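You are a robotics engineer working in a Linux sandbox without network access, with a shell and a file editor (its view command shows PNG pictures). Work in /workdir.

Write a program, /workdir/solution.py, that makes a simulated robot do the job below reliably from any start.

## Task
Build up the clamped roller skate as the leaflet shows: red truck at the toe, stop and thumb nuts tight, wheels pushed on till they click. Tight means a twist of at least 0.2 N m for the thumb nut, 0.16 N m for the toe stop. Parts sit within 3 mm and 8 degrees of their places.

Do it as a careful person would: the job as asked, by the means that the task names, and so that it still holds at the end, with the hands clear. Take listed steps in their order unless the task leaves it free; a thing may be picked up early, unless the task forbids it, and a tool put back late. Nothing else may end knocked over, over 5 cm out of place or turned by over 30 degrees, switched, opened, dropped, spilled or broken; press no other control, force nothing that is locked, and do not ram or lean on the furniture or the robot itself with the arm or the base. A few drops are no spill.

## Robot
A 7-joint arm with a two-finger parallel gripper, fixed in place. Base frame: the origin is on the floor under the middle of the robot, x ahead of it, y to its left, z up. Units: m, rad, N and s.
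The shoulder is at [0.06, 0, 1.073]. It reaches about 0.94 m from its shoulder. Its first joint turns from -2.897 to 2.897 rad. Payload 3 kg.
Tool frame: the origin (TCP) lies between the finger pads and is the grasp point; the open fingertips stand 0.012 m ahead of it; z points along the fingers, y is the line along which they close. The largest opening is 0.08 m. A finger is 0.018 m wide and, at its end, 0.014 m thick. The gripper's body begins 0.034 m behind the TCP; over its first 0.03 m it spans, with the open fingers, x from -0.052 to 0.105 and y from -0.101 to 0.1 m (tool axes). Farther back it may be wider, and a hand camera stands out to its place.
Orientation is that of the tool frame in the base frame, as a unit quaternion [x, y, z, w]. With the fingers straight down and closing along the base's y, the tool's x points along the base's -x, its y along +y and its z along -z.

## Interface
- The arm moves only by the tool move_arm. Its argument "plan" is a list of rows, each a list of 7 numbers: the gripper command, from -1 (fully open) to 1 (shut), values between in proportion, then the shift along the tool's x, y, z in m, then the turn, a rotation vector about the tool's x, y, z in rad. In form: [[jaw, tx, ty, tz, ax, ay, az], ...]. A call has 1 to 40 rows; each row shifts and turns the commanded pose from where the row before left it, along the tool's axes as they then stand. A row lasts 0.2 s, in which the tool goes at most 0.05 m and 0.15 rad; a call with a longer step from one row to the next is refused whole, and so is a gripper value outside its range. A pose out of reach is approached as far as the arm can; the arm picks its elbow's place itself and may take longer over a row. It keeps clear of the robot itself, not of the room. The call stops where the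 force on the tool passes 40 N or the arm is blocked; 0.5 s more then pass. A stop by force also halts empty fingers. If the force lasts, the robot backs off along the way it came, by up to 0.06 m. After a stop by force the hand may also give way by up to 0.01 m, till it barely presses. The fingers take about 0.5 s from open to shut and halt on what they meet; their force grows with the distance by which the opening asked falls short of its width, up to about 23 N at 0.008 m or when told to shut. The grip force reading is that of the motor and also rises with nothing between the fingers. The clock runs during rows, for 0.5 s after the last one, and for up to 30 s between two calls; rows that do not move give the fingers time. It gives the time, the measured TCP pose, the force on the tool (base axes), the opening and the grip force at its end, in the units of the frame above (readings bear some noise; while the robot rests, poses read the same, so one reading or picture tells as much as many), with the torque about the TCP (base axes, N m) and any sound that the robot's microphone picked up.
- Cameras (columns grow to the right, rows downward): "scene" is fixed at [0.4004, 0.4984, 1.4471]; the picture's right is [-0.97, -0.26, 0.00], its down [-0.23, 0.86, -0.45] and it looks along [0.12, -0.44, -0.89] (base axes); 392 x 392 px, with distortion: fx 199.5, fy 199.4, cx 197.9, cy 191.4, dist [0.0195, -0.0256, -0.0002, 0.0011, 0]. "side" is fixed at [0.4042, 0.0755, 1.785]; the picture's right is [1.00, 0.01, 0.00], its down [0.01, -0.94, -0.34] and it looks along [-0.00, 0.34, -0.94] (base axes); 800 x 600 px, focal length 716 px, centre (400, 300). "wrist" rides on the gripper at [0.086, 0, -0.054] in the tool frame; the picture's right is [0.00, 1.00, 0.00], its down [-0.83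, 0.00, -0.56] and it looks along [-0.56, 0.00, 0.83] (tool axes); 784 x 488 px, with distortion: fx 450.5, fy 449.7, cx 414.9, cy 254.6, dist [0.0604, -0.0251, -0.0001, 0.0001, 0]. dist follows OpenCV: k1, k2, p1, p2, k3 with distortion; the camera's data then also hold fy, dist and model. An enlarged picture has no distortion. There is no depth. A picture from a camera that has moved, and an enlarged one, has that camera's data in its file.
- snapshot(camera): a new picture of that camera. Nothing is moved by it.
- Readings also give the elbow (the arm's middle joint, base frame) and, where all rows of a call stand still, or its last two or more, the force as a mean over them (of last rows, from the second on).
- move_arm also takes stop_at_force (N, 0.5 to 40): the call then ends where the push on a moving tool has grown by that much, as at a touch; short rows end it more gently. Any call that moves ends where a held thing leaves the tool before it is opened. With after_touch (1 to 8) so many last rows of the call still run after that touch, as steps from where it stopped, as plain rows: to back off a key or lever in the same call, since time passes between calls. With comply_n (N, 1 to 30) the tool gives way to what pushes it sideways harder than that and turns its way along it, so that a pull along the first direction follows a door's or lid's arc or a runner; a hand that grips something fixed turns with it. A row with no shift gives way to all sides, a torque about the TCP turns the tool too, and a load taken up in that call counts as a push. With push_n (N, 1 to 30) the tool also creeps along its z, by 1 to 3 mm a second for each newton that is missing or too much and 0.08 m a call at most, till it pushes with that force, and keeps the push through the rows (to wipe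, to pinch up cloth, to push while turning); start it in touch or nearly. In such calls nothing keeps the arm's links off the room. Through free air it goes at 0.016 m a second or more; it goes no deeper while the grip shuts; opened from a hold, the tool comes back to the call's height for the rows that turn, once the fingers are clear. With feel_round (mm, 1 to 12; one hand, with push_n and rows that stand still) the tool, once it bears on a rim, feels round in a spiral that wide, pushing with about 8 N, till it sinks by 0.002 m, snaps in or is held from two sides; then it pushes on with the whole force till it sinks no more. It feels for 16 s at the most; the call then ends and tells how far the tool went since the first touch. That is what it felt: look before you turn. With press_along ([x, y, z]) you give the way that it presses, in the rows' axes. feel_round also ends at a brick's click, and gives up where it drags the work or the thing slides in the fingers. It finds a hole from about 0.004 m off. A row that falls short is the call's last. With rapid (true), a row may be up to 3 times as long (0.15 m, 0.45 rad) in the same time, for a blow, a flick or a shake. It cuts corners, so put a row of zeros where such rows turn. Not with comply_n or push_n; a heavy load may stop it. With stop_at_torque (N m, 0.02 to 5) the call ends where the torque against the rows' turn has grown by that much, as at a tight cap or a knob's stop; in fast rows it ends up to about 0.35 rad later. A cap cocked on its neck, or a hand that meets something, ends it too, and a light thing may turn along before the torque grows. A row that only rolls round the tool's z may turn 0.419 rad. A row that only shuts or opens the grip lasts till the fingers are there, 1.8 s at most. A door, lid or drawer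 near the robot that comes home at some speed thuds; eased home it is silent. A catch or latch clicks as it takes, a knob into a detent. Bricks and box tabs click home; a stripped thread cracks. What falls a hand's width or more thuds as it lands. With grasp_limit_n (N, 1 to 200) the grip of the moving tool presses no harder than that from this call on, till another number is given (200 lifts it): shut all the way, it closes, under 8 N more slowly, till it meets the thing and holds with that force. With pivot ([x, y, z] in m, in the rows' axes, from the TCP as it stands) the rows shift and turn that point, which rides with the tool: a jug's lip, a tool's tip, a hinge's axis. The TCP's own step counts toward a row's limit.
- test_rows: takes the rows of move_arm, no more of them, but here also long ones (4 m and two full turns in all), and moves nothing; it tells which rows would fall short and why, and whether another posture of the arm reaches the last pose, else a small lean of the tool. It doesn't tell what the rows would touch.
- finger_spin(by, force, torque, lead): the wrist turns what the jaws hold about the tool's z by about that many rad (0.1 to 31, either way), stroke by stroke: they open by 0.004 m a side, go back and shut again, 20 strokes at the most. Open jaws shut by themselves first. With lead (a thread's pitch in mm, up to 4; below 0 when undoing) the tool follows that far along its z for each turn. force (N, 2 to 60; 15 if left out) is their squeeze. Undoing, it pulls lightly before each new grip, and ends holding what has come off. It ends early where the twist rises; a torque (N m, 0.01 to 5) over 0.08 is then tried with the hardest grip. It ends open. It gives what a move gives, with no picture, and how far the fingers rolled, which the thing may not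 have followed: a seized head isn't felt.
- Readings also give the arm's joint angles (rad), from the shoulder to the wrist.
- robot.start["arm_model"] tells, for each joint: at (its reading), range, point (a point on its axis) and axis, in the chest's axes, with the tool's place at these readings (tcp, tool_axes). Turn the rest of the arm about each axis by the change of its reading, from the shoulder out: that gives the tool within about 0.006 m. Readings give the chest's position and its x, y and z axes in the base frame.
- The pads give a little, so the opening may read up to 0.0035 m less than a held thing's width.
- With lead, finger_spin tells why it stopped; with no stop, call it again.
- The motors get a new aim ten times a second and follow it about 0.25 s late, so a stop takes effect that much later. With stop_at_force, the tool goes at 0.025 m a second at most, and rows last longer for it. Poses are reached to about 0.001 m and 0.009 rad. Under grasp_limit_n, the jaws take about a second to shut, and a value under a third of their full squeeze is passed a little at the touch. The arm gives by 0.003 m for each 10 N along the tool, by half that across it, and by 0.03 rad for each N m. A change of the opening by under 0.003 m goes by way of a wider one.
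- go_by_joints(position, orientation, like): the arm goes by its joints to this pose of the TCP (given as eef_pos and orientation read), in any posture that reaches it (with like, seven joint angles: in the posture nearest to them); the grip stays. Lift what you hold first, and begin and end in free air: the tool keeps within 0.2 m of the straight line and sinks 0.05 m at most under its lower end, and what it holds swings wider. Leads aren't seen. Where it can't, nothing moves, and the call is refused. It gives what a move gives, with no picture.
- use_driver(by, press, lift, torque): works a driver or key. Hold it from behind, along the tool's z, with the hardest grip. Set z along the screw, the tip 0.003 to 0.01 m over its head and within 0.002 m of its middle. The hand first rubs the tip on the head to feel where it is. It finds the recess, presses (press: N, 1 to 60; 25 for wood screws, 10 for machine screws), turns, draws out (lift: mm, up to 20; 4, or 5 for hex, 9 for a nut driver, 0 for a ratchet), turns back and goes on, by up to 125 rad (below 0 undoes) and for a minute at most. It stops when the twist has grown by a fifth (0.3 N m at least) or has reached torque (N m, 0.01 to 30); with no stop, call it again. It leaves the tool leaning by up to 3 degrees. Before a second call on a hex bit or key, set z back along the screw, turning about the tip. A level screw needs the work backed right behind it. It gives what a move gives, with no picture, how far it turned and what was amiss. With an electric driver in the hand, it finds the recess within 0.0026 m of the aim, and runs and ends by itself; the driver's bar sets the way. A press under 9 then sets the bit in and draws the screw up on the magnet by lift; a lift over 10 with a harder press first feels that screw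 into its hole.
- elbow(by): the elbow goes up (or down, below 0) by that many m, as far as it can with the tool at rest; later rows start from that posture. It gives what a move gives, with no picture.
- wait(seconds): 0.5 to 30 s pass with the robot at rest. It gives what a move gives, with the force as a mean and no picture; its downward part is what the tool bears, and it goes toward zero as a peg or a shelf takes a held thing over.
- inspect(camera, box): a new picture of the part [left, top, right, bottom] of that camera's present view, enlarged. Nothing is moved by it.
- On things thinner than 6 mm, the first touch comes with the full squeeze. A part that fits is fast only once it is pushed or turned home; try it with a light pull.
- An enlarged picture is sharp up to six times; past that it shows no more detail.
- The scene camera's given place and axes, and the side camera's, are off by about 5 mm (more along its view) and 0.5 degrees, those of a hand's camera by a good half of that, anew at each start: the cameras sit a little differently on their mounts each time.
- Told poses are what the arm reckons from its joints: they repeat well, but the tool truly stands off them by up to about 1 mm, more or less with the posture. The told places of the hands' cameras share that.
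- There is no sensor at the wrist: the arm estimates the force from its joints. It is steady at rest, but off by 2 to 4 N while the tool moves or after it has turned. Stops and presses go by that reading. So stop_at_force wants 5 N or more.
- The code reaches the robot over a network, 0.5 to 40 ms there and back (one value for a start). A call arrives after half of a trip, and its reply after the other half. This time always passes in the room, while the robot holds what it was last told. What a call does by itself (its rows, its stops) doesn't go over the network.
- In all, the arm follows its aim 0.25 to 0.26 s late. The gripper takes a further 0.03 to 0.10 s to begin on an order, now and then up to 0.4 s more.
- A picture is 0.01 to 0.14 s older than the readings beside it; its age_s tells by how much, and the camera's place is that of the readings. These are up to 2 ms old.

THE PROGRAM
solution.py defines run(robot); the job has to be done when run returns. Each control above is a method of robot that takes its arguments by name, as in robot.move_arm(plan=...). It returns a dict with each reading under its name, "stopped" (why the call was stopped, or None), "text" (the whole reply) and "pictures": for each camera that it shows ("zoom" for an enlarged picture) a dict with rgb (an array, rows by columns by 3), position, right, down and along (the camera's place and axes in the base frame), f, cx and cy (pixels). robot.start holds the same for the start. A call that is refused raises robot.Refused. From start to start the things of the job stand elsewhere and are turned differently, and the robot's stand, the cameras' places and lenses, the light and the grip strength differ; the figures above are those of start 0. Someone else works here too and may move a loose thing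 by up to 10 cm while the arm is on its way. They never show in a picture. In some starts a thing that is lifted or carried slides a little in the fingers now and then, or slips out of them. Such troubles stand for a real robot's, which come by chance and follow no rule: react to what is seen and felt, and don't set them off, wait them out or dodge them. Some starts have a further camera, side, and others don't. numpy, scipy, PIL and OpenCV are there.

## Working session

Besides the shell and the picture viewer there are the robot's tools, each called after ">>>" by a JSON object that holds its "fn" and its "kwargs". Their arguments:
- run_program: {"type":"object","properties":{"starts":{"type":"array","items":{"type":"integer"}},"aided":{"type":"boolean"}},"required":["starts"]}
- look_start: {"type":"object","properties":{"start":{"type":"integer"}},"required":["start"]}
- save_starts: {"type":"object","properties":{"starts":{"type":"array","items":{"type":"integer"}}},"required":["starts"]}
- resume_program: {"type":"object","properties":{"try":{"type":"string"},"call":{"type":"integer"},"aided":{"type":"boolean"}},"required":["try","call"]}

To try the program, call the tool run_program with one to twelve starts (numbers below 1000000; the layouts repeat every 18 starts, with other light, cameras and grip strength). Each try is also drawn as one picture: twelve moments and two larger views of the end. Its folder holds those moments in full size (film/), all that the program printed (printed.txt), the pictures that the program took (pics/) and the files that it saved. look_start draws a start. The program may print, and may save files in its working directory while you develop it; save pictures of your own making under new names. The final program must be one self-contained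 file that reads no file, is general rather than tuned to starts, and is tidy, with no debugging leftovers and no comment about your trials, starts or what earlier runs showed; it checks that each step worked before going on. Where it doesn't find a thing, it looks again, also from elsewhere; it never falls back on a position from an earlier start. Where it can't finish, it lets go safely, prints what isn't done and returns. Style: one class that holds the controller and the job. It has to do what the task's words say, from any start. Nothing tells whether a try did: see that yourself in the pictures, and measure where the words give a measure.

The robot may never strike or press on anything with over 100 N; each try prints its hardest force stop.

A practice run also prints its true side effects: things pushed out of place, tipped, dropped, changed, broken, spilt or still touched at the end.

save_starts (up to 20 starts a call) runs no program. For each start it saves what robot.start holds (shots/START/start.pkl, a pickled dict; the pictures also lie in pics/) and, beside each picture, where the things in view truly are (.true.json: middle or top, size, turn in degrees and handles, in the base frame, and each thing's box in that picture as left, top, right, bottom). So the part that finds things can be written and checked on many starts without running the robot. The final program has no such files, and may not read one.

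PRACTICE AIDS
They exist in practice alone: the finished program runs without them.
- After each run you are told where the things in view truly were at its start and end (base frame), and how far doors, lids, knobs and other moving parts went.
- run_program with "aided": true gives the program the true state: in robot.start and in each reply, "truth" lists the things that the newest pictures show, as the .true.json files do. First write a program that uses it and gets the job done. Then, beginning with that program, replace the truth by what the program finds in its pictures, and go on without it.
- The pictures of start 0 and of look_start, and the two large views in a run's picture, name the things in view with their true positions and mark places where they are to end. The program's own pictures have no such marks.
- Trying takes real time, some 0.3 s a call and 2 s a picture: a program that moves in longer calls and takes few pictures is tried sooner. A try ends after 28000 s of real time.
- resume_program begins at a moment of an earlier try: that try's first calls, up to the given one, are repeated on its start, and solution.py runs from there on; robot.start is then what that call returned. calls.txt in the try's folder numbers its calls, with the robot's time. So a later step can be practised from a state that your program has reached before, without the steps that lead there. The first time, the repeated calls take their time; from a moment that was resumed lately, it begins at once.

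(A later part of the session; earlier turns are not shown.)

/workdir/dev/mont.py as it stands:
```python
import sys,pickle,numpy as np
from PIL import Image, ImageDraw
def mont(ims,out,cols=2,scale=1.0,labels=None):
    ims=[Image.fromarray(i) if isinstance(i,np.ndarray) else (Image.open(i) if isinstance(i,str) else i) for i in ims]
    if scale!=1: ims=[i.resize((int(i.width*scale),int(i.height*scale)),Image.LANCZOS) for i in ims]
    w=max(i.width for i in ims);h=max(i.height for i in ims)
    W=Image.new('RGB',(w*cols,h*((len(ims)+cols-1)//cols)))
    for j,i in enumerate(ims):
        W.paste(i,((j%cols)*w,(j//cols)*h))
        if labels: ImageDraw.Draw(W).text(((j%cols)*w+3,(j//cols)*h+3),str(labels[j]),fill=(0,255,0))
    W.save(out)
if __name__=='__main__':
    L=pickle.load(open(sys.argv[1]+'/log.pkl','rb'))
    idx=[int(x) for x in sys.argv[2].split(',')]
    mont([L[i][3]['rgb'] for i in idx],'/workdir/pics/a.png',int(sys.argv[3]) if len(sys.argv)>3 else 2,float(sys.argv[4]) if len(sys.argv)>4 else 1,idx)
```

```bash
cd /workdir; cat src/2_models.py; cat runs/030_start7217/printed.txt; ls runs/030_start7217; cat dev/wrap.py; cat mk.sh final.sh
```

```text
# ------------------------------------------------------------------------- the things (sizes in mm)

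# The skate's frame lies on its plate midway between the kingpins, with x toward the toe.
KINGPIN, CUP, BOSS = 47, 87, 122
PIN_TOP, BOSS_TOP, TABLE = 60.8, 19.3, -130.2
PLATE_HEIGHT = 0.868
PLATE = mirrored([(-107.5, 12), (-105.5, 18), (-101.5, 22), (-95.5, 23.6), (90, 27.4), (128, 14), (134, 9), (137, 0)])
SOLE = [(-134, 0), (-131, 15), (-120, 28), (-100, 34), (-60, 38), (-20, 41), (20, 47), (50, 50), (70, 48.5), (90, 43),
        (108, 33), (122, 21), (134, 4), (135, -10), (131, -23), (120, -36), (100, -47), (65, -51.5), (20, -47),
        (-15, -39), (-45, -36.5), (-75, -37), (-100, -35), (-120, -28), (-131, -15)]
SKATE = make_shape(
    [lathe(profile, (end * x, 0)) for end in (1, -1) for x, profile in (
        (KINGPIN, [(16, 0), (13.5, 10.3)]), (KINGPIN, [(4, 10.3), (4, PIN_TOP - 1.2), (3, PIN_TOP)]),
        (CUP, [(9.5, 0), (9.5, 16.3)]))]
    + [lathe([(12.5, 0), (12, BOSS_TOP)], (BOSS, 0)), prism(PLATE, 0, -5)],
    [(loop(circle(r, z, (x, 0))), Z) for r, z, x in ((6.1, 16.3, CUP), (6.1, 16.3, -CUP), (5.7, BOSS_TOP, BOSS))])
OUTLINE = np.vstack([loop(prism(PLATE, 0)), loop(prism(SOLE, 0))])
BOOT = make_shape([np.vstack([prism(SOLE, -3, -14), prism(np.multiply(SOLE, (0.97, 0.96)), -40),
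                              block((-120, 45), (-38, 38), [-64]), block((-110, -20), (-28, 28), [-92])]),
                   lathe([(20, TABLE), (20, -80)], (-75, 0), 12), lathe([(19, TABLE), (19, -50)], (85, 0), 12)])
BASE = make_shape([block((-130, 130), (-65, 65), (TABLE, TABLE + 8))]
                  + [lathe([(7, TABLE + 8), (7, TABLE + 12)], at, 6) for at in product((-111, 111), (-50, 50))])

# A parts board's frame lies on the middle of its top, with the wheels' rails toward -x.
BOARD = make_shape(
    [block((-165, 165), (-85, 85), (-8, 0)), lathe([(12, 0), (12, 20)], (85, 0), 16)]
    + [block((x - 3, x + 3), (-75, 75), (0, 4)) for x in (-140, -102)]
    + [block((106, 118), (y - 5, y + 5), (0, 30)) for y in (-26, 26)]
    + [lathe([(7, 0), (7, 10)], (25, 0), 12)], grain=4 * MM)
BOARD_OUTLINE = np.vstack([loop(prism([(-x, -y), (x, -y), (x, y), (-x, y)], 0)) + X * at * MM
                           for x, y, at in ((165, 85, 0), (3, 75, -140), (3, 75, -102))])
STOP_HOLDER = make_shape([lathe([(11, 0), (11, 18)], (25, -55), 12)])
# The posts and the peg that bear a truck, with a margin, and a washer's stand in the washer's frame.
TRUCK_STAND = make_shape([block((104.5, 119.5), (y - 6.5, y + 6.5), (0, 30)) for y in (-26, 26)]
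                         + [lathe([(3.5, 20), (3.5, 30)], (85, 0), 8)])
WASHER_STAND = make_shape([lathe([(7, -10), (7, 0)], n=12), lathe([(3.5, 0), (3.5, 6)], n=8)])

# The leaflet's frame lies on the table under the middle of its front edge.
LEAFLET = make_shape([np.vstack([block((0, 3), (-210, 210), [3]), block((151, 154), (-210, 210), [263])])],
                     grain=5 * MM, step=7 * MM)


def rims(radius, bottom, top):
    return [(loop(circle(radius, bottom)), -Z), (loop(circle(radius, top)), Z)]


def hanger(profile):
    return lathe(profile, n=24)[:, [0, 2, 1]] + np.array([27, 0, 18]) * MM


# A part's frame lies on its hole or stem, at the end that goes on first, and it goes on along -z.
WASHER = make_shape([lathe([(12.9, 0), (12.9, 4)])], rims(4.5, 0, 4))
BARREL = make_shape([lathe([(12, 0), (12, 12)])], rims(4.5, 0, 12))
CONE = make_shape([lathe([(12, 0), (9.85, 12)])], rims(4.5, 0, 12))
NUT = make_shape([lathe([(9, 0), (9, 4)]), lathe([(13.2, 4), (13.2, 16)])], rims(4.3, 0, 16))
STOP = make_shape([lathe([(3, 0), (4, 1), (4, 12)], n=16), lathe([(17, 12), (20, 17), (20, 30.3), (19, 32.6), (17.2, 33.8)])],
                  rims(17.2, 12, 33.8)[1:])
WHEEL = make_shape([lathe([(17, 0), (27.2, 1), (28, 3.4), (28, 26.6), (27.2, 29), (17, 30)], n=40)],
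                   rims(17, 0, 30) + rims(11, 0, 30) + rims(5.6, 0, 30)[:1], grain=3 * MM)
RING = [lathe([(13.5, 0), (13.5, 7)])]
PIVOT = [block((10, 44), (-8.75, 8.75), (0, 7)), lathe([(2.5, -20), (3.6, -19), (3.6, 0)], (40, 0), 16)]
STEM_TIP = np.array([40, 0, -20]) * MM
HANGER = [hanger([(6.15, -40), (7.8, -20), (8.15, 0), (7.8, 20), (6.15, 40)]),
          hanger([(3, -61), (4, -60), (4, 60), (3, 61)]), block((22.8, 31.2), (-13.9, 13.9), (0, 18))]
TRUCK = make_shape(RING + PIVOT + HANGER, rims(4.9, 0, 7), grain=3 * MM)

# In the order in which they are sought. band is the stretch of the axis along which the pads hold a
# part, width its width there, and sure the score above which a fit of it needs no rival.
KINDS = {name: Record(name=name, shape=shape, colour=colour, count=count, sure=sure,
                      band=np.multiply(band, MM), width=width * MM)
         for name, shape, colour, count, sure, band, width in (
             ('wheel', WHEEL, 'orange', 4, 0.5, (3, 27), 56),
             ('toe stop', STOP, 'teal', 1, 0.5, (15.5, 31), 40),
             ('red truck', TRUCK, 'red', 1, 0.42, (0, 7), 27),
             ('blue cushion', BARREL, 'blue', 2, 0.5, (0, 12), 24),
             ('yellow cushion', CONE, 'yellow', 2, 0.5, (0, 8), 24),
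             ('thumb nut', NUT, 'black', 2, 0.5, (4, 16), 26.4),
             ('silver truck', TRUCK, 'metal', 1, 0.42, (0, 7), 27),
             ('washer', WASHER, 'metal', 4, 0.55, (0, 4), 25.8))}

# One finger in the tool's frame, with its pad's face at y = 0.
FINGER = make_shape([block((-8.7, 8.7), (-0.5, 14), (-6, 12)),
                     np.vstack([block((-8.7, 8.7), (1, 14), [-6]), block((-10.5, 10.5), (1, 26), (-20, -36))])])
# The rest of the hand: its body, the box on it, its cable, the flange, the last link, the camera and its stalk.
HAND = make_shape([np.vstack([block((-19, 19), (-96, 96), [-33.7]), block((-19.5, 19.5), (-101, 101), [-40]),
                              block((-22, 22), (-101, 101), [-102])]),
                   block((-53, -19), (-17, 17), (-46.5, -85)), block((-6, 6), (44, 101), (-102, -124)),
                   lathe([(33, -88), (33, -104)], n=8),
                   np.vstack([lathe([(47, -104), (49, -165)], n=10), block((-39, 39), [-45], (-104, -152)),
                              block((-33, 33), [-89], (-105, -134))]),
                   apply(pose(np.array([86, 0, -54]) * MM, -Y * 34 * DEG), block((-13, 13), (-13, 13), (0.5, -30))),
                   np.vstack([block([20], (-10, 10), (-88, -104)), block([85], (-10, 10), (-62, -84))])], step=10 * MM)
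# The wrist, round its centre, with z along the tool's and x away from the last joint.
WRIST = [lathe([(56, -50), (56, 60), (50, 128)], n=10)[:, [0, 2, 1]], lathe([(49, 50), (49, -84)], (-88, 0), 10)]
# Where the dark pads end on the side toward the camera, with the hand wide open.
PAD_LINES = np.array([line for side in (1, -1) for line in (
    [(8.5, side * 49.3, -4), (8.5, side * 49.3, 7)], [(8.5, side * 41, 9.58), (8.5, side * 48, 9.78)])]) * MM
PAD_EDGES = Record(pieces=[], marks=[(PAD_LINES, X)], grain=0.7 * MM)


def fingers(tool, gap):
    return [(FINGER, tool @ turned(Z * half_turn) @ pose(Y * gap / 2)) for half_turn in (0, np.pi)]

toe stop: the toe stop is no longer where it was
thumb nut at the toe: stopped in row 10: the held thing left the tool; the commanded pose is now the measured one
thumb nut at the toe: no grip on the thumb nut was found
thumb nut at the toe: no grip on the thumb nut was found
thumb nut at the toe: no grip on the thumb nut was found
thumb nut at the toe: no grip on the thumb nut was found
thumb nut at the toe: no grip on the thumb nut was found
thumb nut at the toe: no grip on the thumb nut was found
thumb nut at the toe: no grip on the thumb nut was found
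Not done: thumb nut at the toe, thumb nut at the heel, wheel on the red truck, wheel on the red truck, wheel on the silver truck, wheel on the silver truck
calls.txt
film
film.png
pics
printed.txt
solution.py

# ---- dev wrapper
import pickle, os, time, json
cv2.setNumThreads(1); np.set_printoptions(suppress=True,linewidth=200,precision=1)
OPT=json.load(open('/workdir/dev/opt.json'))
def _draw(v,shape,T,img):
    sh=Record(**{**vars(shape),'grain':.0012}); P,_=contour(sh,apply(inv(T),v.T[:3,3]))
    for u in project(v,apply(T,P)):
        if abs(u).max()<5000: cv2.circle(img,(int(u[0]*16),int(u[1]*16)),20,(0,255,0),-1,cv2.LINE_AA,4)
    return img
class Count:
    def __init__(s,r): s.r=r; s.n=0; s.start=r.start; s.Refused=r.Refused; s.t=0
    def __getattr__(s,k):
        def f(**a):
            try: r=getattr(s.r,k)(**a)
            except s.Refused as e: LOG.write(f'    refused after #{s.n} {k} {str(e)[:60]}\n'); raise
            s.n+=1; s.t=r.get('time_s',s.t)
            if r.get('stopped') or r.get('heard'): LOG.write(f"    #{s.n} {k} {(r.get('stopped') or '').replace('stopped in ','').replace('the force on the tool','F').replace('changed by as much as was asked','grew').split(';')[0][:50]} {r.get('heard') or ''}\n")
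            return r
        return f
LOG=open('log.txt','w',buffering=1)
SH={id(v):k for k,v in list(globals().items()) if isinstance(v,Record) and hasattr(v,'pieces')}
class P_(pickle.Pickler):
    def persistent_id(s,o):
        if isinstance(o,Record):
            if id(o) in SH: return SH[id(o)]
            for k,v in KINDS.items():
                if v is o: return 'K'+k
class U_(pickle.Unpickler):
    def persistent_load(s,k): return KINDS[k[1:]] if k[1:] in KINDS else globals()[k]
class Dev(SkateBuilder):
    k=0
    def log(s,tag,*a):
        if tag=='!!': LOG.write(f"!! #{s.robot.n} {str(a[0])[:70]}\n")
        elif a and isinstance(a[0],(list,Record)):
            V,shape,fit,D=a; V=V if isinstance(V,list) else [V]; s.k+=1
            im=np.hstack([cv2.resize(_draw(v,shape,fit.T,v.rgb.copy()),(588,366),interpolation=cv2.INTER_AREA) for v in V])
            cv2.imwrite(f'{s.k:03d}_{tag}.jpg',im[...,::-1])
            P_(open(f'{s.k:03d}_{tag}.pkl','wb')).dump(dict(V=[Record(**{**vars(v),'blurs':{},'rgb':cv2.imencode('.jpg',v.rgb,[1,95])[1]}) for v in V],shape=shape,T=fit.T,D=D,screens=s.screens(),S=s.skate,gains=s.gains))
            r=rotvec_of(D)/DEG
            LOG.write(f"  {s.k:03d} {tag} {SH[id(shape)]} s{fit.score:.2f} c{getattr(fit,'colour',0):.2f} d{(apply(D,shape.centre*(tag=='locate'))-shape.centre*(tag=='locate'))*1000} r{r if tag!='locate' else round(angle(D[:3,2],Z)/DEG)}\n")
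        else: LOG.write(f"  {tag} "+' '.join(f'{x*1000:.1f}' if isinstance(x,float) else str(x).replace('\n',' | ')[:OPT.get('text',400)] for x in a)+'\n')
    def survey(s):
        n=s.robot.n; super().survey(); LOG.write(f"  survey {len(s.loose)}+{len(s.fitted())} in {s.robot.n-n} calls; low: "+' '.join(f"{p.kind.name[:4]}{(apply(inv(s.skate),middle_of(p))*1000).round().astype(int).tolist()}{p.score:.2f}" for p in s.loose if p.score<p.kind.sure+.03)+'\n')
    def pick(s,m):
        LOG.write(f"  pick {m.part.kind.name} at {(apply(inv(s.skate),middle_of(m.part))*1000).round()} t{angle(m.part.T[:3,2],Z)/DEG:.0f} {'park ' if m.seat.host is None else ''}c{m.cost:.1f} lean {angle(m.T[:3,2],-Z)/DEG:.0f}/{angle(m.put.T[:3,2],-Z)/DEG:.0f} {m.values.round().astype(int).tolist()}\n")
        super().pick(m); LOG.write(f"  gap {s.gap*1000:.1f} of {m.grip.width*1000:.1f}\n")
    def install(s,step,again):
        k=[x is step for x in s.steps].index(True)
        if k<getattr(s,'skip',0): return
        LOG.write(f"== {k} {step.name} call {s.robot.n} t={s.robot.t:.0f} cpu={time.process_time():.0f}\n")
        if not s.held: P_(open(f'state{s.robot.n}.pkl','wb')).dump({a:v for a,v in vars(s).items() if a not in('robot','reply','first_views','prepare')}|{'skip':k,'again':again})
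        if k==0 and not again: P_(open('first.pkl','wb')).dump([Record(**{**vars(v),'blurs':{}}) for v in s.first_views])
        if OPT.get('stop')==k: raise SystemExit
        again=again or vars(s).pop('again',False)
        return super().install(step,again)
def run(robot):
    R=Count(robot)
    if OPT.get('resume'):
        d,n=OPT['resume']; J=Dev.__new__(Dev); vars(J).update(U_(open(f'/workdir/runs/{d}/state{n}.pkl','rb')).load()); J.robot=R; R.n=n; vars(J).setdefault('doubts',[])
        J.first_views=U_(open(f'/workdir/runs/{d}/first.pkl','rb')).load(); J.note(robot.start); J.prepare=lambda:None
    else: J=Dev(R)
    try: J.build()
    except SystemExit: pass
    LOG.write(f"end call {R.n} t={R.t:.0f} cpu={time.process_time():.0f}\n")
#!/bin/bash
cd /workdir; echo "${1:-{\}}" | sed "s,\\\\,," > dev/opt.json; cat src/[1-6]*.py dev/wrap.py > solution.py; python3 -m py_compile solution.py; cat dev/opt.json
#!/bin/bash
cd /workdir; cat src/[1-6]*.py | grep -v "self\.log(" | python3 -c "
import sys,re
s=sys.stdin.read(); s=re.sub(r'\n{4,}','\n\n\n',s); open('solution.py','w').write(s)"; python3 -m py_compile solution.py; wc -l solution.py
python3 - <<'P'
import ast,re
s=open('/workdir/solution.py').read(); t=ast.parse(s)
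names=set()
for n in t.body:
    if isinstance(n,(ast.FunctionDef,ast.ClassDef)): names.add(n.name)
    if isinstance(n,ast.ClassDef): names|={m.name for m in n.body if isinstance(m,ast.FunctionDef)}
    if isinstance(n,ast.Assign): names|={x.id for k in n.targets for x in ast.walk(k) if isinstance(x,ast.Name)}
    if isinstance(n,(ast.Import,ast.ImportFrom)): names|={(a.asname or a.name) for a in n.names}
print('unused:',[n for n in names if len(re.findall(r'\b'+n+r'\b',s))<2 and n not in('run','__init__')])
print('longest line',max(map(len,s.split('\n'))))
P
```

View /workdir/runs/030_start7217/film.png

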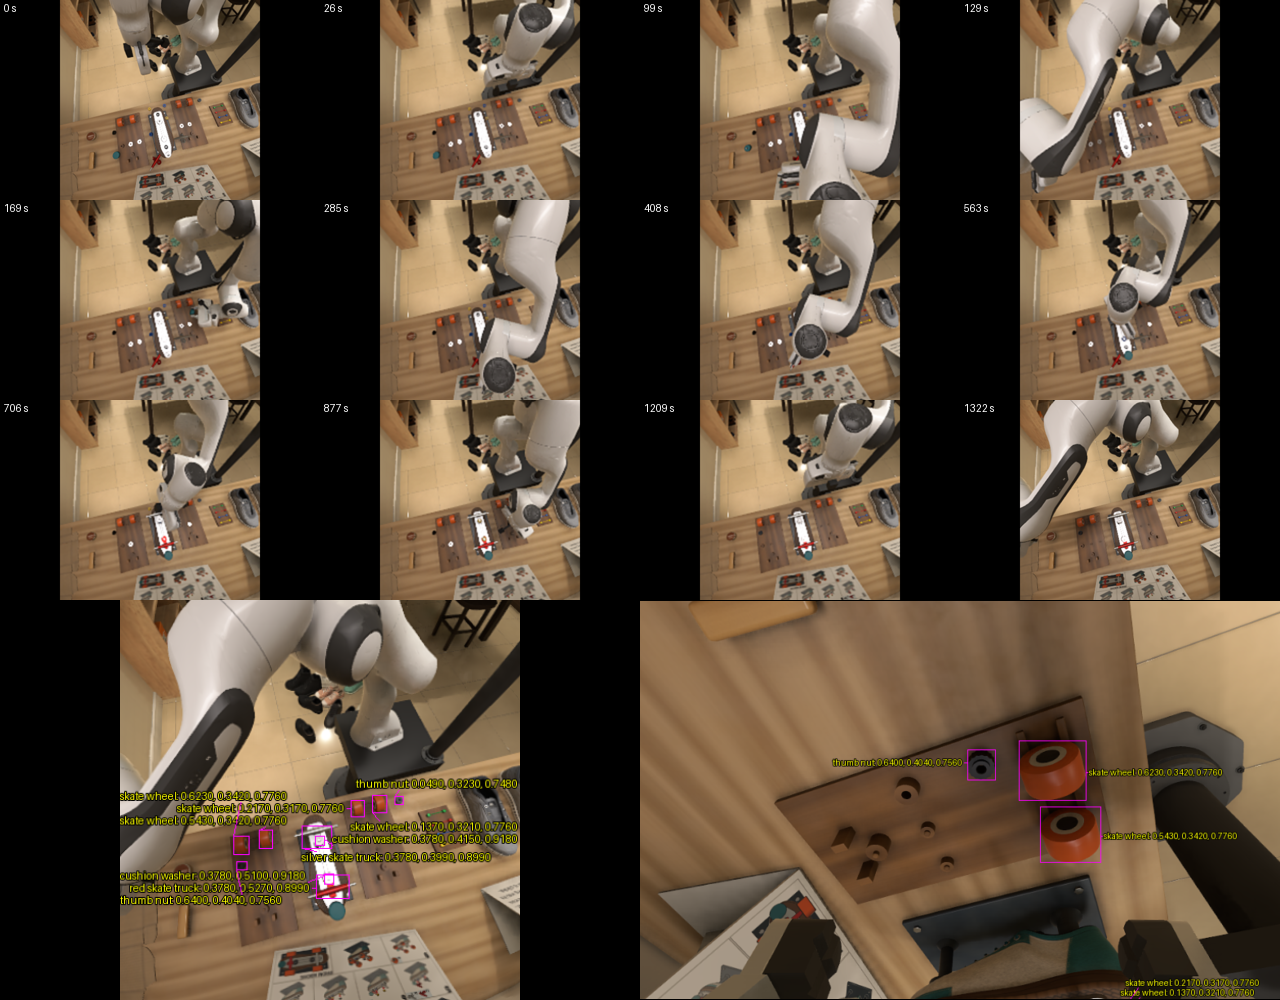

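```bash
cd /workdir; cat dev/h16.py dev/h.py dev/ed.py; grep -n "left the tool" runs/030_start7217/calls.txt | head; wc -l runs/030_start7217/calls.txt; ls runs/030_start7217/pics | tail -5; ls runs/030_start7217/film
```

```text
from surv import *
arm=get_arm()
def scene(k):
    D=load(k,['none']); S=D.S; L,R,F=FU[k]; J=SkateBuilder.__new__(SkateBuilder)
    J.arm,J.skate,J.boards,J.floor,J.steps,J.failed_grips=arm,S,[L,R],S[2,3]+TABLE*MM,leaflet_steps(),[]
    J.tall=[(BOOT,S),(SKATE,S),(LEAFLET,F)]; J.flat=[(BASE,S),(STOP_HOLDER,R),*product((BOARD,TRUCK_STAND),J.boards),*product([WASHER_STAND],homes_of(WASHER,J.boards))]
    J.loose=[make_part(KINDS[n],T) for n,T in pickle.load(open(f'/workdir/dev/surv{k}.pkl','rb'))]
    J.tool=hand_down(S[:3,3],np.arctan2(S[1,0],S[0,0])); return J
def sk(J,p): return (apply(inv(J.skate),p)*1000).round().astype(int).tolist()
def desc(pl): return f'c{pl.cost:.1f}({pl.put.cost:.1f}) lean {angle(pl.T[:3,2],-Z)/DEG:.0f}/{angle(pl.put.T[:3,2],-Z)/DEG:.0f} {pl.values.round().astype(int).tolist()} gap{pl.gaps[:2].min()*1000:.1f}/{pl.gaps[2:9].min()*1000:.1f}/{pl.gaps[9:].min()*1000:.1f}' if pl else 'NONE'
import h as _h
_old=_h.cheapest; LOGS=[]
def _ch(options,*stages,bound=np.inf):
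    log={}
    def wrap(f):
        def g(o):
            c=f(o); log.setdefault(f.__name__,[]).append(c); return c
        return g
    r=_old(options,*[(wrap(f),n) for f,n in stages],bound=bound)
    if r is None: LOGS.append({k:(len(v),round(float(min(v)),1)) for k,v in log.items()})
    return r
_h.cheapest=_ch
def why():
    r=LOGS[-2:]; LOGS.clear(); return r
import os; os.environ['OMP_NUM_THREADS']='1'; os.environ['OPENBLAS_NUM_THREADS']='1'
import sys,pickle,glob,time; sys.path.insert(0,'/workdir/dev')
from mont import mont
for f in sorted(glob.glob('/workdir/src/[1-9]*.py')): exec(compile(open(f).read(),f,'exec'))
cv2.setNumThreads(1); np.set_printoptions(suppress=True,linewidth=200,precision=3)
def draw(v,shape,T,step=0.001,col=(0,255,0),img=None,r=10):
    img=v.rgb.copy() if img is None else img
    sh=Record(**{**vars(shape),'grain':step}); P,_=contour(sh,apply(inv(T),v.T[:3,3]))
    for u in project(v,apply(T,P)):
        if abs(u).max()<5000: cv2.circle(img,(int(u[0]*16),int(u[1]*16)),r,col,-1,cv2.LINE_AA,4)
    return img
RUNS=['runs/010_start0']+[f'runs/011_start{1800+k}' for k in range(1,10)]+[f'runs/012_start{1800+k}' for k in range(10,18)]
def load(k,tags=None):
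    d='/workdir/'+(RUNS[k] if isinstance(k,int) else k); L=pickle.load(open(d+'/log.pkl','rb')); S,c,M,things=pickle.load(open(d+'/cal.pkl','rb')); V=[]
    for tag,tool,gap,p,tr in L:
        if tags and (tag if isinstance(tag,str) else 'part') not in tags: continue
        p=dict(p); p['rgb']=cv2.imdecode(p['rgb'],1); v=make_view(p,c,tool,gap); v.tag=tag; V.append(v)
    return Record(S=S,c=c,M=M,things=things,V=V)
def ortho(V,F,xs,ys,cell):
    g=np.stack(np.meshgrid(np.arange(*xs,cell),np.arange(*ys,cell)[::-1],[0.]),-1)[:,:,0]*MM; P=apply(F,g); out=[]
    for v in V:
        uv=project(v,P); im=sample(v.rgb,uv).astype(np.float32); im[~inside(v,uv)|(uv[...,1]>385)&(abs(uv[...,0]-415)>170)]=np.nan; out.append(im)
    return out
def get_arm(n=0): return make_arm(pickle.load(open(f'/workdir/shots/{n}/start.pkl','rb')))
class U_(pickle.Unpickler):
    def persistent_load(s,k): return KINDS[k[1:]] if k[1:] in KINDS else globals()[k]
def rec(path):
    r=Record(**U_(open(glob.glob('/workdir/runs/'+path+'*.pkl')[0],'rb')).load())
    for v in r.V: v.rgb=cv2.imdecode(v.rgb,1)
    r.kind=next((k for k in KINDS.values() if k.shape is r.shape),None); r.floor=r.S[2,3]+TABLE*MM
    r.scr=[s for s in r.screens if not (s[0] is r.shape and length(apply(s[1],r.shape.centre)-apply(r.T,r.shape.centre))<.015)]
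    return r
def state(run,n):
    J=SkateBuilder.__new__(SkateBuilder); vars(J).update(U_(open(f'/workdir/runs/{run}/state{n}.pkl','rb')).load()); return J
def nearest(J,T,hand,but):
    out=[]
    for sh,P in [*J.flat,*J.screens(but)]:
        room=make_room([(sh,P)]); g=arm_gaps(J.arm,room,T,hand)
        if g.min()<.0099: out.append((next(k for k,v in globals().items() if v is sh and k.isupper()),(g*1000).round(1).tolist()))
    return out
def sub(f,a,b):
    s=open(f).read(); assert s.count(a)==1,(f,a,s.count(a)); open(f,'w').write(s.replace(a,b))
def swap(f,a,b,new):
    s=open(f).read(); i=s.index(a); j=s.index(b,i) if b else len(s); open(f,'w').write(s[:i]+new+s[j:])
G,M,V,A,P,J=('/workdir/src/'+x+'.py' for x in ('1_geometry','2_models','3_vision','4_arm','5_plan','6_job'))
655 runs/030_start7217/calls.txt
700_wrist.png
702_zoom.json
702_zoom.png
704_zoom.json
704_zoom.png
00_0s.png
01_26s.png
02_99s.png
03_129s.png
04_169s.png
05_285s.png
06_408s.png
07_563s.png
08_706s.png
09_877s.png
10_1209s.png
11_1322s.png
```

```bash
cd /workdir/runs/030_start7217; sed -n 455,560p calls.txt | cut -c1-150; ls pics | grep png | tail -70 | tr '\n' ' '
```

```text
455 931.1 s move_arm
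456 933.8 s move_arm
457 937.5 s go_by_joints
458 939.0 s move_arm
459 939.0 s inspect
460 940.0 s move_arm
461 940.7 s move_arm
462 941.5 s move_arm
463 942.2 s move_arm
464 944.5 s move_arm
465 945.7 s move_arm
466 946.4 s move_arm
467 947.9 s move_arm
468 948.6 s move_arm
469 949.4 s move_arm
470 950.3 s move_arm
471 951.8 s move_arm
472 953.1 s move_arm
473 954.0 s go_by_joints
474 954.1 s inspect
475 958.7 s go_by_joints
476 958.8 s inspect
477 967.1 s go_by_joints
478 967.2 s inspect
479 972.9 s go_by_joints
480 972.9 s inspect
481 975.9 s go_by_joints
482 976.8 s move_arm
483 980.7 s move_arm
484 980.8 s inspect
485 983.9 s move_arm
486 984.6 s move_arm
487 985.3 s move_arm
488 986.1 s move_arm
489 987.0 s move_arm
490 989.4 s move_arm
491 991.8 s move_arm
492 992.5 s move_arm
493 993.5 s move_arm
494 997.1 s move_arm
495 999.5 s go_by_joints
496 999.5 s inspect
497 1004.1 s go_by_joints
498 1004.1 s inspect
499 1005.6 s move_arm
500 1008.3 s go_by_joints
501 1008.4 s snapshot
502 1010.5 s go_by_joints
503 1010.5 s snapshot
504 1012.5 s go_by_joints
505 1012.6 s snapshot
506 1015.8 s go_by_joints
507 1015.8 s snapshot
508 1017.9 s go_by_joints
509 1018.0 s snapshot
510 1023.8 s go_by_joints
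511 1023.8 s snapshot
512 1025.6 s go_by_joints
513 1025.7 s snapshot
514 1029.1 s go_by_joints
515 1029.1 s inspect
516 1033.9 s go_by_joints
517 1033.9 s inspect
518 1049.5 s go_by_joints
519 1049.5 s inspect
520 1054.9 s go_by_joints
521 1055.0 s inspect
522 1056.1 s move_arm
523 1060.2 s go_by_joints
524 1060.2 s snapshot
525 1061.7 s go_by_joints
526 1061.8 s snapshot
527 1063.6 s go_by_joints
528 1063.7 s snapshot
529 1066.9 s go_by_joints
530 1066.9 s snapshot
531 1069.0 s go_by_joints
532 1069.1 s snapshot
533 1074.1 s go_by_joints
534 1074.1 s snapshot
535 1076.7 s go_by_joints
536 1076.7 s snapshot
537 1078.9 s go_by_joints
538 1079.0 s inspect
539 1083.7 s go_by_joints
540 1083.7 s inspect
541 1097.7 s go_by_joints
542 1097.8 s inspect
543 1103.2 s go_by_joints
544 1103.2 s inspect
545 1104.3 s move_arm
546 1108.4 s go_by_joints
547 1108.5 s snapshot
548 1110.5 s go_by_joints
549 1110.6 s snapshot
550 1113.2 s go_by_joints
551 1113.2 s snapshot
552 1116.4 s go_by_joints
553 1116.5 s snapshot
554 1118.6 s go_by_joints
555 1118.6 s snapshot
556 1124.4 s go_by_joints
557 1124.4 s snapshot
558 1126.3 s go_by_joints
559 1126.3 s snapshot
560 1128.7 s go_by_joints
555_wrist.png 557_wrist.png 560_zoom.png 562_zoom.png 564_zoom.png 566_zoom.png 569_wrist.png 571_wrist.png 573_wrist.png 575_wrist.png 577_wrist.png 579_wrist.png 581_wrist.png 583_zoom.png 586_zoom.png 588_zoom.png 590_zoom.png 593_wrist.png 595_wrist.png 597_wrist.png 599_wrist.png 601_wrist.png 603_wrist.png 605_wrist.png 607_zoom.png 609_zoom.png 612_zoom.png 614_zoom.png 617_wrist.png 619_wrist.png 621_wrist.png 623_wrist.png 625_wrist.png 627_wrist.png 629_wrist.png 631_zoom.png 633_zoom.png 635_zoom.png 637_zoom.png 640_wrist.png 642_wrist.png 645_wrist.png 647_wrist.png 649_wrist.png 651_wrist.png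 653_wrist.png 655_zoom.png 657_zoom.png 659_zoom.png 661_zoom.png 664_wrist.png 666_wrist.png 668_wrist.png 670_wrist.png 672_wrist.png 674_wrist.png 676_wrist.png 678_zoom.png 681_zoom.png 683_zoom.png 685_zoom.png 688_wrist.png 690_wrist.png 692_wrist.png 694_wrist.png 696_wrist.png 698_wrist.png 700_wrist.png 702_zoom.png 704_zoom.png 
```

```bash
cd /workdir; cat src/3_vision.py | sed -n 200,454p
```

```text
        edge /= abs(edge) + 0.003
        field += cv2.resize(blur(np.dstack([edge.real, edge.imag]), 1.5), (n, n), interpolation=cv2.INTER_AREA) @ [1, 1j]
    spectrum, (points, runs) = fft.fft2(field), along_lines(lines, cell / 2)
    points, runs = points[:, :2] @ [1, 1j], runs[:, :2] @ [1, 1j]
    spots = ticks[::2] + cell / 4
    best, best_yaw = np.full((n, n), -1.0), np.zeros((n, n))
    for yaw in yaws:
        at, kernel = points * np.exp(1j * yaw) / cell, np.zeros((n, n), np.complex64)
        np.add.at(kernel, (np.rint(at.imag).astype(int), np.rint(at.real).astype(int)), -(runs * np.exp(1j * yaw)) ** 2)
        score = fft.ifft2(spectrum * fft.fft2(kernel).conj()).real / len(points) / len(views)
        best_yaw[score > best] = yaw
        best = np.maximum(best, score)
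    best[np.maximum.outer(abs(spots), abs(spots)) > half] = -1
    return [where @ pose([spots[c], spots[r], 0], Z * best_yaw[r, c]) for r, c in peaks(best, 5, -1)]


def peaks(field, apart, least):
    """The rows and columns of the field's local maxima above least, highest first."""
    rows, cols = np.nonzero((field == cv2.dilate(field, np.ones((apart, apart)))) & (field > least))
    return [(rows[k], cols[k]) for k in np.argsort(-field[rows, cols])[:40]]


def shift_by_pads(view):
    """The shift of the camera that best puts dark inside the pads' edges and light outside."""
    points, runs = along_lines(PAD_LINES, 1.5 * MM)
    outward = np.where(abs(runs[:, 2:]) > 0.5, np.sign(points[:, 1:2]) * Y, Z) * 0.4 * MM
    shifts = block(np.arange(-9, 9, 0.6), np.arange(-9, 9, 0.6), np.arange(-14, 14.5))
    light, score = tones(view)[..., 0].copy(), 0
    for side in (1, -1):
        c = apply(inv(view.told) @ view.tool, points + side * outward) - shifts[:, None]
        score = score + side * sample(light, c[..., :2] / c[..., 2:] * view.focal + view.middle)
    return shifts[np.argmax(np.sqrt(score.clip(0)).sum(1))]


def calibrate(views, skate, correction):
    """Fits the skate's pose and the correction of the camera's pose to the views, and returns both."""
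    error = np.r_[correction[:3, 3], rotvec_of(correction)]
    prior = np.diag((0.3 * MM / np.array([1, 1, 1, 1e-5, 1e-5, 1, 0.005, 0.005, 0.005, 0.006, 0.006, 0.006])) ** 2)
    for reach in np.array([3, 3, 2, 2, 1.5, 1, 1, 0.7, 0.7]) * MM:
        normal, pull = prior.copy(), -prior @ np.r_[np.zeros(6), error]
        for view in views:
            view.T = view.told @ pose(error[:3], error[3:])
            for e, moves in ((edge_errors(SKATE, skate, view, reach, view.screens), 1),
                             (edge_errors(PAD_EDGES, view.tool, view, reach / 2, []), 0)):
                if e:
                    J = np.hstack([e.by_shape * moves, e.by_camera])
                    normal += 0.05 * J.T @ (J * e.weight[:, None])
                    pull += 0.05 * J.T @ (e.weight * e.offset)
        change = np.linalg.solve(normal, pull)
        skate, error = skate @ pose(change[:3], Z * change[5]), error + change[6:]
    return skate, pose(error[:3], error[3:])


# ------------------------------------------------------------------------------ finding loose parts

def mask_of(kind, view, gains, screens, level):
    """Where the picture has the part's colour. It is NaN where screens may hide a part at that level."""
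    mask = likeness(view, kind.colour, gains)
    mask[cv2.dilate(silhouette(view, [*view.screens, *screens], level), np.ones((5, 5))) > 0] = np.nan
    return mask


def change_of(view, earlier):
    """Where the picture differs from an earlier one taken from the same place."""
    rays = np.dstack([*np.meshgrid(*map(np.arange, view.size)), np.ones(view.size[::-1])])
    rays[..., :2] = (rays[..., :2] - view.middle) / view.focal
    before = sample(tones(earlier, 1), project(earlier, apply(view.T, 0.3 * rays)))
    return np.float32(ramp(length(tones(view, 1) - before), 0.15, 0.35))


def spots_of(views, masks, plane, radius):
    """Places on the plane where most pictures show a patch of about that radius in their masks."""
    cell = 3
    grid = apply(plane, block(np.arange(-210, 330, cell), np.arange(-540, 540, cell), [0])).reshape(180, -1, 3)
    votes, count = 0, 1
    for view, mask in zip(views, masks):
        uv = project(view, grid)
        flat = np.where(inside(view, uv), sample(mask, uv), np.nan)
        votes, count = votes + np.nan_to_num(flat), count + ~np.isnan(flat)
    share, sigma = votes / count * (count > 2), radius / MM / cell / 2
    field = blur(share, sigma) - 0.8 * blur(share, 3 * sigma)
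    return [grid[k] for k in peaks(field, int(3 * sigma) | 1, max(0.04, field.max() / 4))]


def outlines_of(shape):
    """Evenly spread directions, and 64 points on the shape's edges as they show from each."""
    if not hasattr(shape, 'outlines'):
        k = np.arange(150)
        rise = 1 - (2 * k + 1) / len(k)
        ways = np.column_stack([np.sqrt(1 - rise ** 2) * np.cos(2.4 * k), np.sqrt(1 - rise ** 2) * np.sin(2.4 * k), rise])
        edges = [np.hstack(contour(shape, shape.centre + 0.3 * way)) for way in ways]
        edges = np.float32([e[np.linspace(0, len(e) - 1, 64).astype(int)] for e in edges])
        shape.outlines = ways, edges[..., :3] - np.float32(shape.centre), edges[..., 3:]
    return shape.outlines


def patch_of(view, mask, centre, half):
    """A square round centre as the view shows it, at two pixels to the millimetre. Gives its pose,
    its distance, and side by side the edges that run in each of six directions and the mask."""
    T = frame(centre, centre - view.T[:3, 3], view.T[:3, 0])
    ticks = np.arange(-half, half, 0.5 * MM)
    uv = project(view, apply(T, np.stack([*np.meshgrid(ticks, ticks), np.zeros((len(ticks),) * 2)], -1)))
    far, known = length(centre - view.T[:3, 3]), inside(view, uv)
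    down, right = np.gradient(sample(tones(view, int(view.focal[0] * MM / far > 4)), uv), axis=(0, 1))
    edge = ((right + 1j * down) ** 2).sum(-1) * known
    edge /= abs(edge) + 0.003
    layers = [(-2 * (edge * np.exp(-1j * k * np.pi / 3)).real - abs(edge)).clip(0) for k in range(6)]
    return T, far, np.hstack([*layers, np.nan_to_num(np.where(known, sample(mask, uv), np.nan), nan=0.3)])


def rough_poses(shape, centre, views, masks, floor, spread):
    """Poses near centre that suit the views' edges and masks, found by many random climbs."""
    dice, (ways, edges, runs) = np.random.default_rng(0), outlines_of(shape)
    half, many = shape.radius + 3 * spread, 3 if shape is TRUCK else 1
    skin = np.float32(dice.permutation(shape.skin[abs(shape.skin[:, 1]) < 40 * MM])[:32] - shape.centre)
    patches = [patch_of(view, mask, centre, half) for view, mask in zip(views, masks)]
    places, turns = dice.normal(0, spread, (2000 * many, 3)), Rotation.random(2000 * many, dice)
    for keep, size in zip((160, 130, 110, 90, 70, 60, 50, 40, 30, 20, 14, 8), np.geomspace(3, 0.7, 12)):
        R = turns.as_matrix().astype(np.float32)
        score = -30 * (floor - centre[2] - places[:, 2] - (R[:, 2] @ skin.T).min(1)).clip(0)
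        for T, far, layers in patches:
            own, side = R.transpose(0, 2, 1) @ np.float32(T[:3, :3]), len(layers)
            k = np.argmin(own[..., 2] @ ways.T, 1)
            c = np.concatenate([edges[k] @ own, skin @ own], 1) + np.float32(places @ T[:3, :3])[:, None]
            uv = ((c[..., :2] / (1 + c[..., 2:] / np.float32(far)) + np.float32(half)) * 2000).clip(0, side - 1)
            x, y = np.moveaxis(runs[k] @ own[..., :2], -1, 0)
            uv[:, :64, 0] += np.rint(np.arctan2(y, x) * (6 / np.pi)).astype(int) % 6 * side
            uv[:, 64:, 0] += 6 * side
            seen = sample(blur(layers, 1.6 * size), uv)
            score += (np.tanh(seen[:, :64] * (1 + 1.5 * size)).mean(1) + 0.7 * seen[:, 64:].mean(1)) / len(views)
        score = score.reshape(-1, 10)
        best = (np.arange(len(score)) * 10 + score.argmax(1))[np.argsort(-score.max(1))[:keep * many]].repeat(10)
        jolt = dice.normal(0, size * MM, (len(best), 6)) * (np.arange(len(best)) % 10 > 0)[:, None]
        places = places[best] + 0.6 * jolt[:, :3]
        turns = Rotation.from_rotvec(jolt[:, 3:] / min(shape.radius * 0.7, 20 * MM)) * turns[best]
    return [pose(centre + place, turn) @ pose(-shape.centre) for place, turn in zip(places[::10], turns.as_rotvec()[::10])]


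def fit_part(kind, centre, views, masks, screens, floor, known=()):
    """The best pose of a part near centre, trying the known poses and those turned over too."""
    shape = kind.shape
    poses = rough_poses(shape, centre, views, masks, floor, 2 * MM + shape.radius / 10)
    poses += [*known, *(T @ pose(Z * kind.band.sum(), Y * np.pi) for T in poses[:2])]
    poses = [T for T in poses if apply(T, shape.corners)[:, 2].min() > floor - 6 * MM] or poses
    fit = best_fit(shape, [guess(T, 4, 12, about=shape.centre) for T in poses], views,
                   [2.5, 2.5, 2, 2, 1.5, 1.5, 1.2, 1.2], screens, masks)
    if shape is TRUCK:
        return fit
    ends = [frame(middle, way * np.sign(fit.T[2, 2])) @ pose(-Z * kind.band.mean())
            for middle in [apply(fit.T, Z * kind.band.mean())] for way in (Z, -Z)] * int(abs(fit.T[2, 2]) > 0.97)
    fits = [guess(T, 3, 0.5) for T in ends] + [guess(T, 3, 5) for T in (fit.T, fit.T @ pose(Z * kind.band.sum(), Y * np.pi))]
    return best_fit(shape, fits, views, [2, 1.5, 1.2, 1.2], screens, masks)


def right_way_round(kind, T, views, before):
    """Of the two poses of a part whose ends are shaped alike, the one with z up or toward a wheel's
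    dark cap. Where the views do not show a wheel's faces well, it is taken to point as in the pose before."""
    vote = T[2, 2] if kind.shape is WASHER or kind.shape is BARREL else 0.02 * T[:3, 2] @ before[:3, 2] * (kind.shape is WHEEL)
    for view, (z, sign) in product(views, ((0, -1), (30, 1)) * (kind.shape is WHEEL)):
        facing = unit(apply(inv(T), view.T[:3, 3]) - Z * z * MM)[2] * sign
        hub, rim = (project(view, apply(T, circle(r, z))) for r in (8.5, 14))
        if facing > 0.3 and inside(view, rim).mean() > 0.6:
            vote += (facing - 0.3) * sign * (0.4 - np.median(sample(view.rgb, hub[None])) / (np.median(sample(view.rgb, rim[None])) + 1))
    return T if vote >= 0 else T @ pose(Z * kind.band.sum(), Y * np.pi)


def middle_of(part):
    return apply(part.T, part.kind.shape.centre)


def make_part(kind, T, score=1.0):
    """A part at T. lead is how far it must be drawn before it is free."""
    return Record(kind=kind, T=T, score=score, lead=np.zeros(3))


def find_parts(kind, count, views, masks, screens, floor, parts, known, spots, doubts):
    """Makes the parts of a kind up to count, seeking first in the known poses and then at the spots.
    A sighting counts less at the doubts, places where a close look has found nothing."""
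    shape = kind.shape
    for T, centre in [(T, apply(T, shape.centre)) for T in known] + [(None, spot) for spot in spots]:
        sure = [middle_of(part) for part in parts if part.score > kind.sure]
        if len(sure) >= count:
            break
        showing = [(view, mask) for view, mask in zip(views, masks) if inside(view, project(view, centre))
                   and np.isfinite(sample(mask, project(view, centre)[None, None]))]
        if len(showing) < 2 or any(length(centre - other) < shape.radius for other in sure):
            continue
        near, own = zip(*sorted(showing, key=lambda pair: length(pair[0].T[:3, 3] - centre))[:3])
        fit = (fit_part(kind, centre, near, own, screens, floor) if T is None else
               best_fit(shape, [guess(T, 1.5, 2)], near, [3, 2, 1.5, 1.2], screens, own))
        part = make_part(kind, fit.T, fit.score * 0.75 ** sum(length(apply(fit.T, shape.centre) - at) < 0.02 for at in doubts))
        twins = [other for other in parts if length(middle_of(other) - middle_of(part)) < shape.radius]
        if fit.score > 0.2 and fit.colour > 0.4 and all(other.score < part.score for other in twins):
            parts = [other for other in parts if not any(other is twin for twin in twins)] + [part]
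    return sorted(parts, key=lambda part: -part.score)[:count]


def find_furniture(views, skate):
    """The poses of the left and the right parts board and of the leaflet."""
    screens, found = [(BOOT, skate), (SKATE, skate)], []
    for side in (1, -1):
        where = skate @ pose(np.array([0, side * 205, TABLE + 8]) * MM)
        poses = search_flat(views, BOARD_OUTLINE, where, 0.08, np.arange(-30, 31, 1.5) * DEG, 2.5 * MM)
        found.append(best_fit(BOARD, [guess(T, (5, 5, 0.3), (0, 0, 2)) for T in poses[:3]], views, [5, 3, 2, 2], screens))
    where = skate @ pose(np.array([230, 0, TABLE + 3]) * MM)
    poses = search_flat(views, block([0], (-210, 210), [0])[None], where, 0.1, np.arange(-20, 21) * DEG, 2.5 * MM)
    fits = [guess(T @ pose([0, y * MM, -3 * MM]), (5, 20, 0.5), (0, 0, 2)) for T in poses[:3] for y in range(-60, 61, 20)]
    return [*found, best_fit(LEAFLET, fits, views, [15, 10, 6, 4, 3, 2], screens)]


def homes_of(shape, boards):
    """The poses in which the boards hold parts of that shape."""
    homes = []
    for board, inward in zip(boards, (-1, 1)):
        if shape is WASHER:
            homes += [board @ pose(place) for place in block([25], (0, 55 * inward), [10])]
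        if shape is WHEEL:
            homes += [board @ frame(place + Y * inward * 15 * MM, -inward * Y) for place in block([-121], (-40, 40), [28])]
        if shape is TRUCK:
            homes += [board @ pose(np.array([85, 0, 20]) * MM)]
    return homes


def fit_held(kind, held, view):
    """The pose of a part in the fingers. Since it was at held it may have slid, or turned as the pads shut."""
    shape, truck, shifty = kind.shape, kind.shape is TRUCK, kind.shape is TRUCK or kind.shape is CONE
    axis, down = np.array([27, 0, 18]) * MM, unit(Z - view.tool[2, :3]) * [1, 0, 1]

    def fit_from(pitches, rolls, slides, shifts, turns):
        fits = []
        for pitch, roll, slide in product(pitches, rolls, slides):
            H = pose(slide) @ PAD @ turned(Y * pitch * DEG) @ inv(PAD) @ held @ pose(axis, Y * roll * DEG) @ pose(-axis)
            fits.append(guess(view.tool @ H, shifts, turns, view.tool, apply(inv(H), PAD[:3, 3])))
        return best_fit(shape, fits, [view], [3, 2.5, 2, 1.5, 1.2, 1, 1, 0.7])

    fit = fit_from([0], [0], np.outer((0, 3, 6, 9), down) * MM, (1, 0.4, 2), (2, 4 if shifty else 1.5, 2))
    if fit.score < (0.5 if shifty else 0.25):
        wide = fit_from(range(-30, 31, 10), range(-24, 25, 8) if truck else [0], block((-4, 0, 4), [0], (0, 5)), (3, 0.5, 3), 6)
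        if wide.score > fit.score + 0.1 and wide.merit > fit.merit:
            return wide
    return fit


def fit_on_seat(kind, goal, entry, views, masks, screens):
    """The best pose of a part that is at the goal or caught on the way there. A truck may also lie askew."""
    shape, reaches = kind.shape, [2.5, 2.5, 2, 1.5, 1.5, 1, 1]
    fits = [guess(goal @ pose(Z * way), (0.8, 0.8, 2), 3) for way in np.arange(MM, entry + 3 * MM, 3 * MM)]
    fit = best_fit(shape, fits, views, reaches, screens, masks)
    if shape is TRUCK and fit.score < 0.35:
        turns = product((-12, 0, 12), (-9, 0), (-18, -6, 6, 18))
        tilted = best_fit(shape, [guess(goal @ pose(Z * 4 * MM, np.multiply(turn, DEG)), 2, 6) for turn in turns],
                          views, [4, 3, *reaches], screens, masks)
        askew = fit_part(kind, apply(goal, shape.centre), views, masks, screens, goal[2, 3] - 30 * MM, [tilted.T])
        return askew if askew.score > 0.35 and askew.colour > 0.7 else fit
    return fit
```

```bash
cd /workdir/runs/030_start7217/pics; ls | grep png | tr '\n' ' ' | fold -w 200 | tail -9; python3 - <<'P'
import cv2,numpy as np,glob
fs=sorted(glob.glob('*_zoom.png'))
fs=[f for f in fs if 505<=int(f[:3])<=590]
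print(fs)
ims=[cv2.resize(cv2.imread(f),(392,244)) for f in fs][-16:]
for im,f in zip(ims,fs[-16:]): cv2.putText(im,f[:3],(5,20),0,.6,(0,255,0),2)
while len(ims)%4: ims.append(ims[0]*0)
cv2.imwrite('/workdir/dev/m.png',np.vstack([np.hstack(ims[i:i+4]) for i in range(0,len(ims),4)]))
P
```

```text
_zoom.png 282_zoom.png 297_zoom.png 299_zoom.png 301_zoom.png 304_zoom.png 308_zoom.png 319_zoom.png 323_zoom.png 338_zoom.png 341_zoom.png 343_zoom.png 345_zoom.png 349_zoom.png 359_zoom.png 374_zoom
.png 376_zoom.png 378_zoom.png 380_zoom.png 385_zoom.png 392_zoom.png 408_zoom.png 410_zoom.png 412_zoom.png 414_zoom.png 418_zoom.png 429_zoom.png 433_zoom.png 448_zoom.png 450_zoom.png 452_zoom.png 
454_zoom.png 459_zoom.png 466_zoom.png 481_zoom.png 483_zoom.png 485_zoom.png 487_zoom.png 491_zoom.png 502_zoom.png 517_zoom.png 519_zoom.png 521_zoom.png 523_zoom.png 528_zoom.png 540_zoom.png 542_z
oom.png 545_wrist.png 547_wrist.png 549_wrist.png 551_wrist.png 553_wrist.png 555_wrist.png 557_wrist.png 560_zoom.png 562_zoom.png 564_zoom.png 566_zoom.png 569_wrist.png 571_wrist.png 573_wrist.png 
575_wrist.png 577_wrist.png 579_wrist.png 581_wrist.png 583_zoom.png 586_zoom.png 588_zoom.png 590_zoom.png 593_wrist.png 595_wrist.png 597_wrist.png 599_wrist.png 601_wrist.png 603_wrist.png 605_wris
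t.png 607_zoom.png 609_zoom.png 612_zoom.png 614_zoom.png 617_wrist.png 619_wrist.png 621_wrist.png 623_wrist.png 625_wrist.png 627_wrist.png 629_wrist.png 631_zoom.png 633_zoom.png 635_zoom.png 637_z
oom.png 640_wrist.png 642_wrist.png 645_wrist.png 647_wrist.png 649_wrist.png 651_wrist.png 653_wrist.png 655_zoom.png 657_zoom.png 659_zoom.png 661_zoom.png 664_wrist.png 666_wrist.png 668_wrist.png 
670_wrist.png 672_wrist.png 674_wrist.png 676_wrist.png 678_zoom.png 681_zoom.png 683_zoom.png 685_zoom.png 688_wrist.png 690_wrist.png 692_wrist.png 694_wrist.png 696_wrist.png 698_wrist.png 700_wris
t.png 702_zoom.png 704_zoom.png ['517_zoom.png', '519_zoom.png', '521_zoom.png', '523_zoom.png', '528_zoom.png', '540_zoom.png', '542_zoom.png', '560_zoom.png', '562_zoom.png', '564_zoom.png', '566_zoom.png', '583_zoom.png', '586_zoom.png', '588_zoom.png', '590_zoom.png']
```

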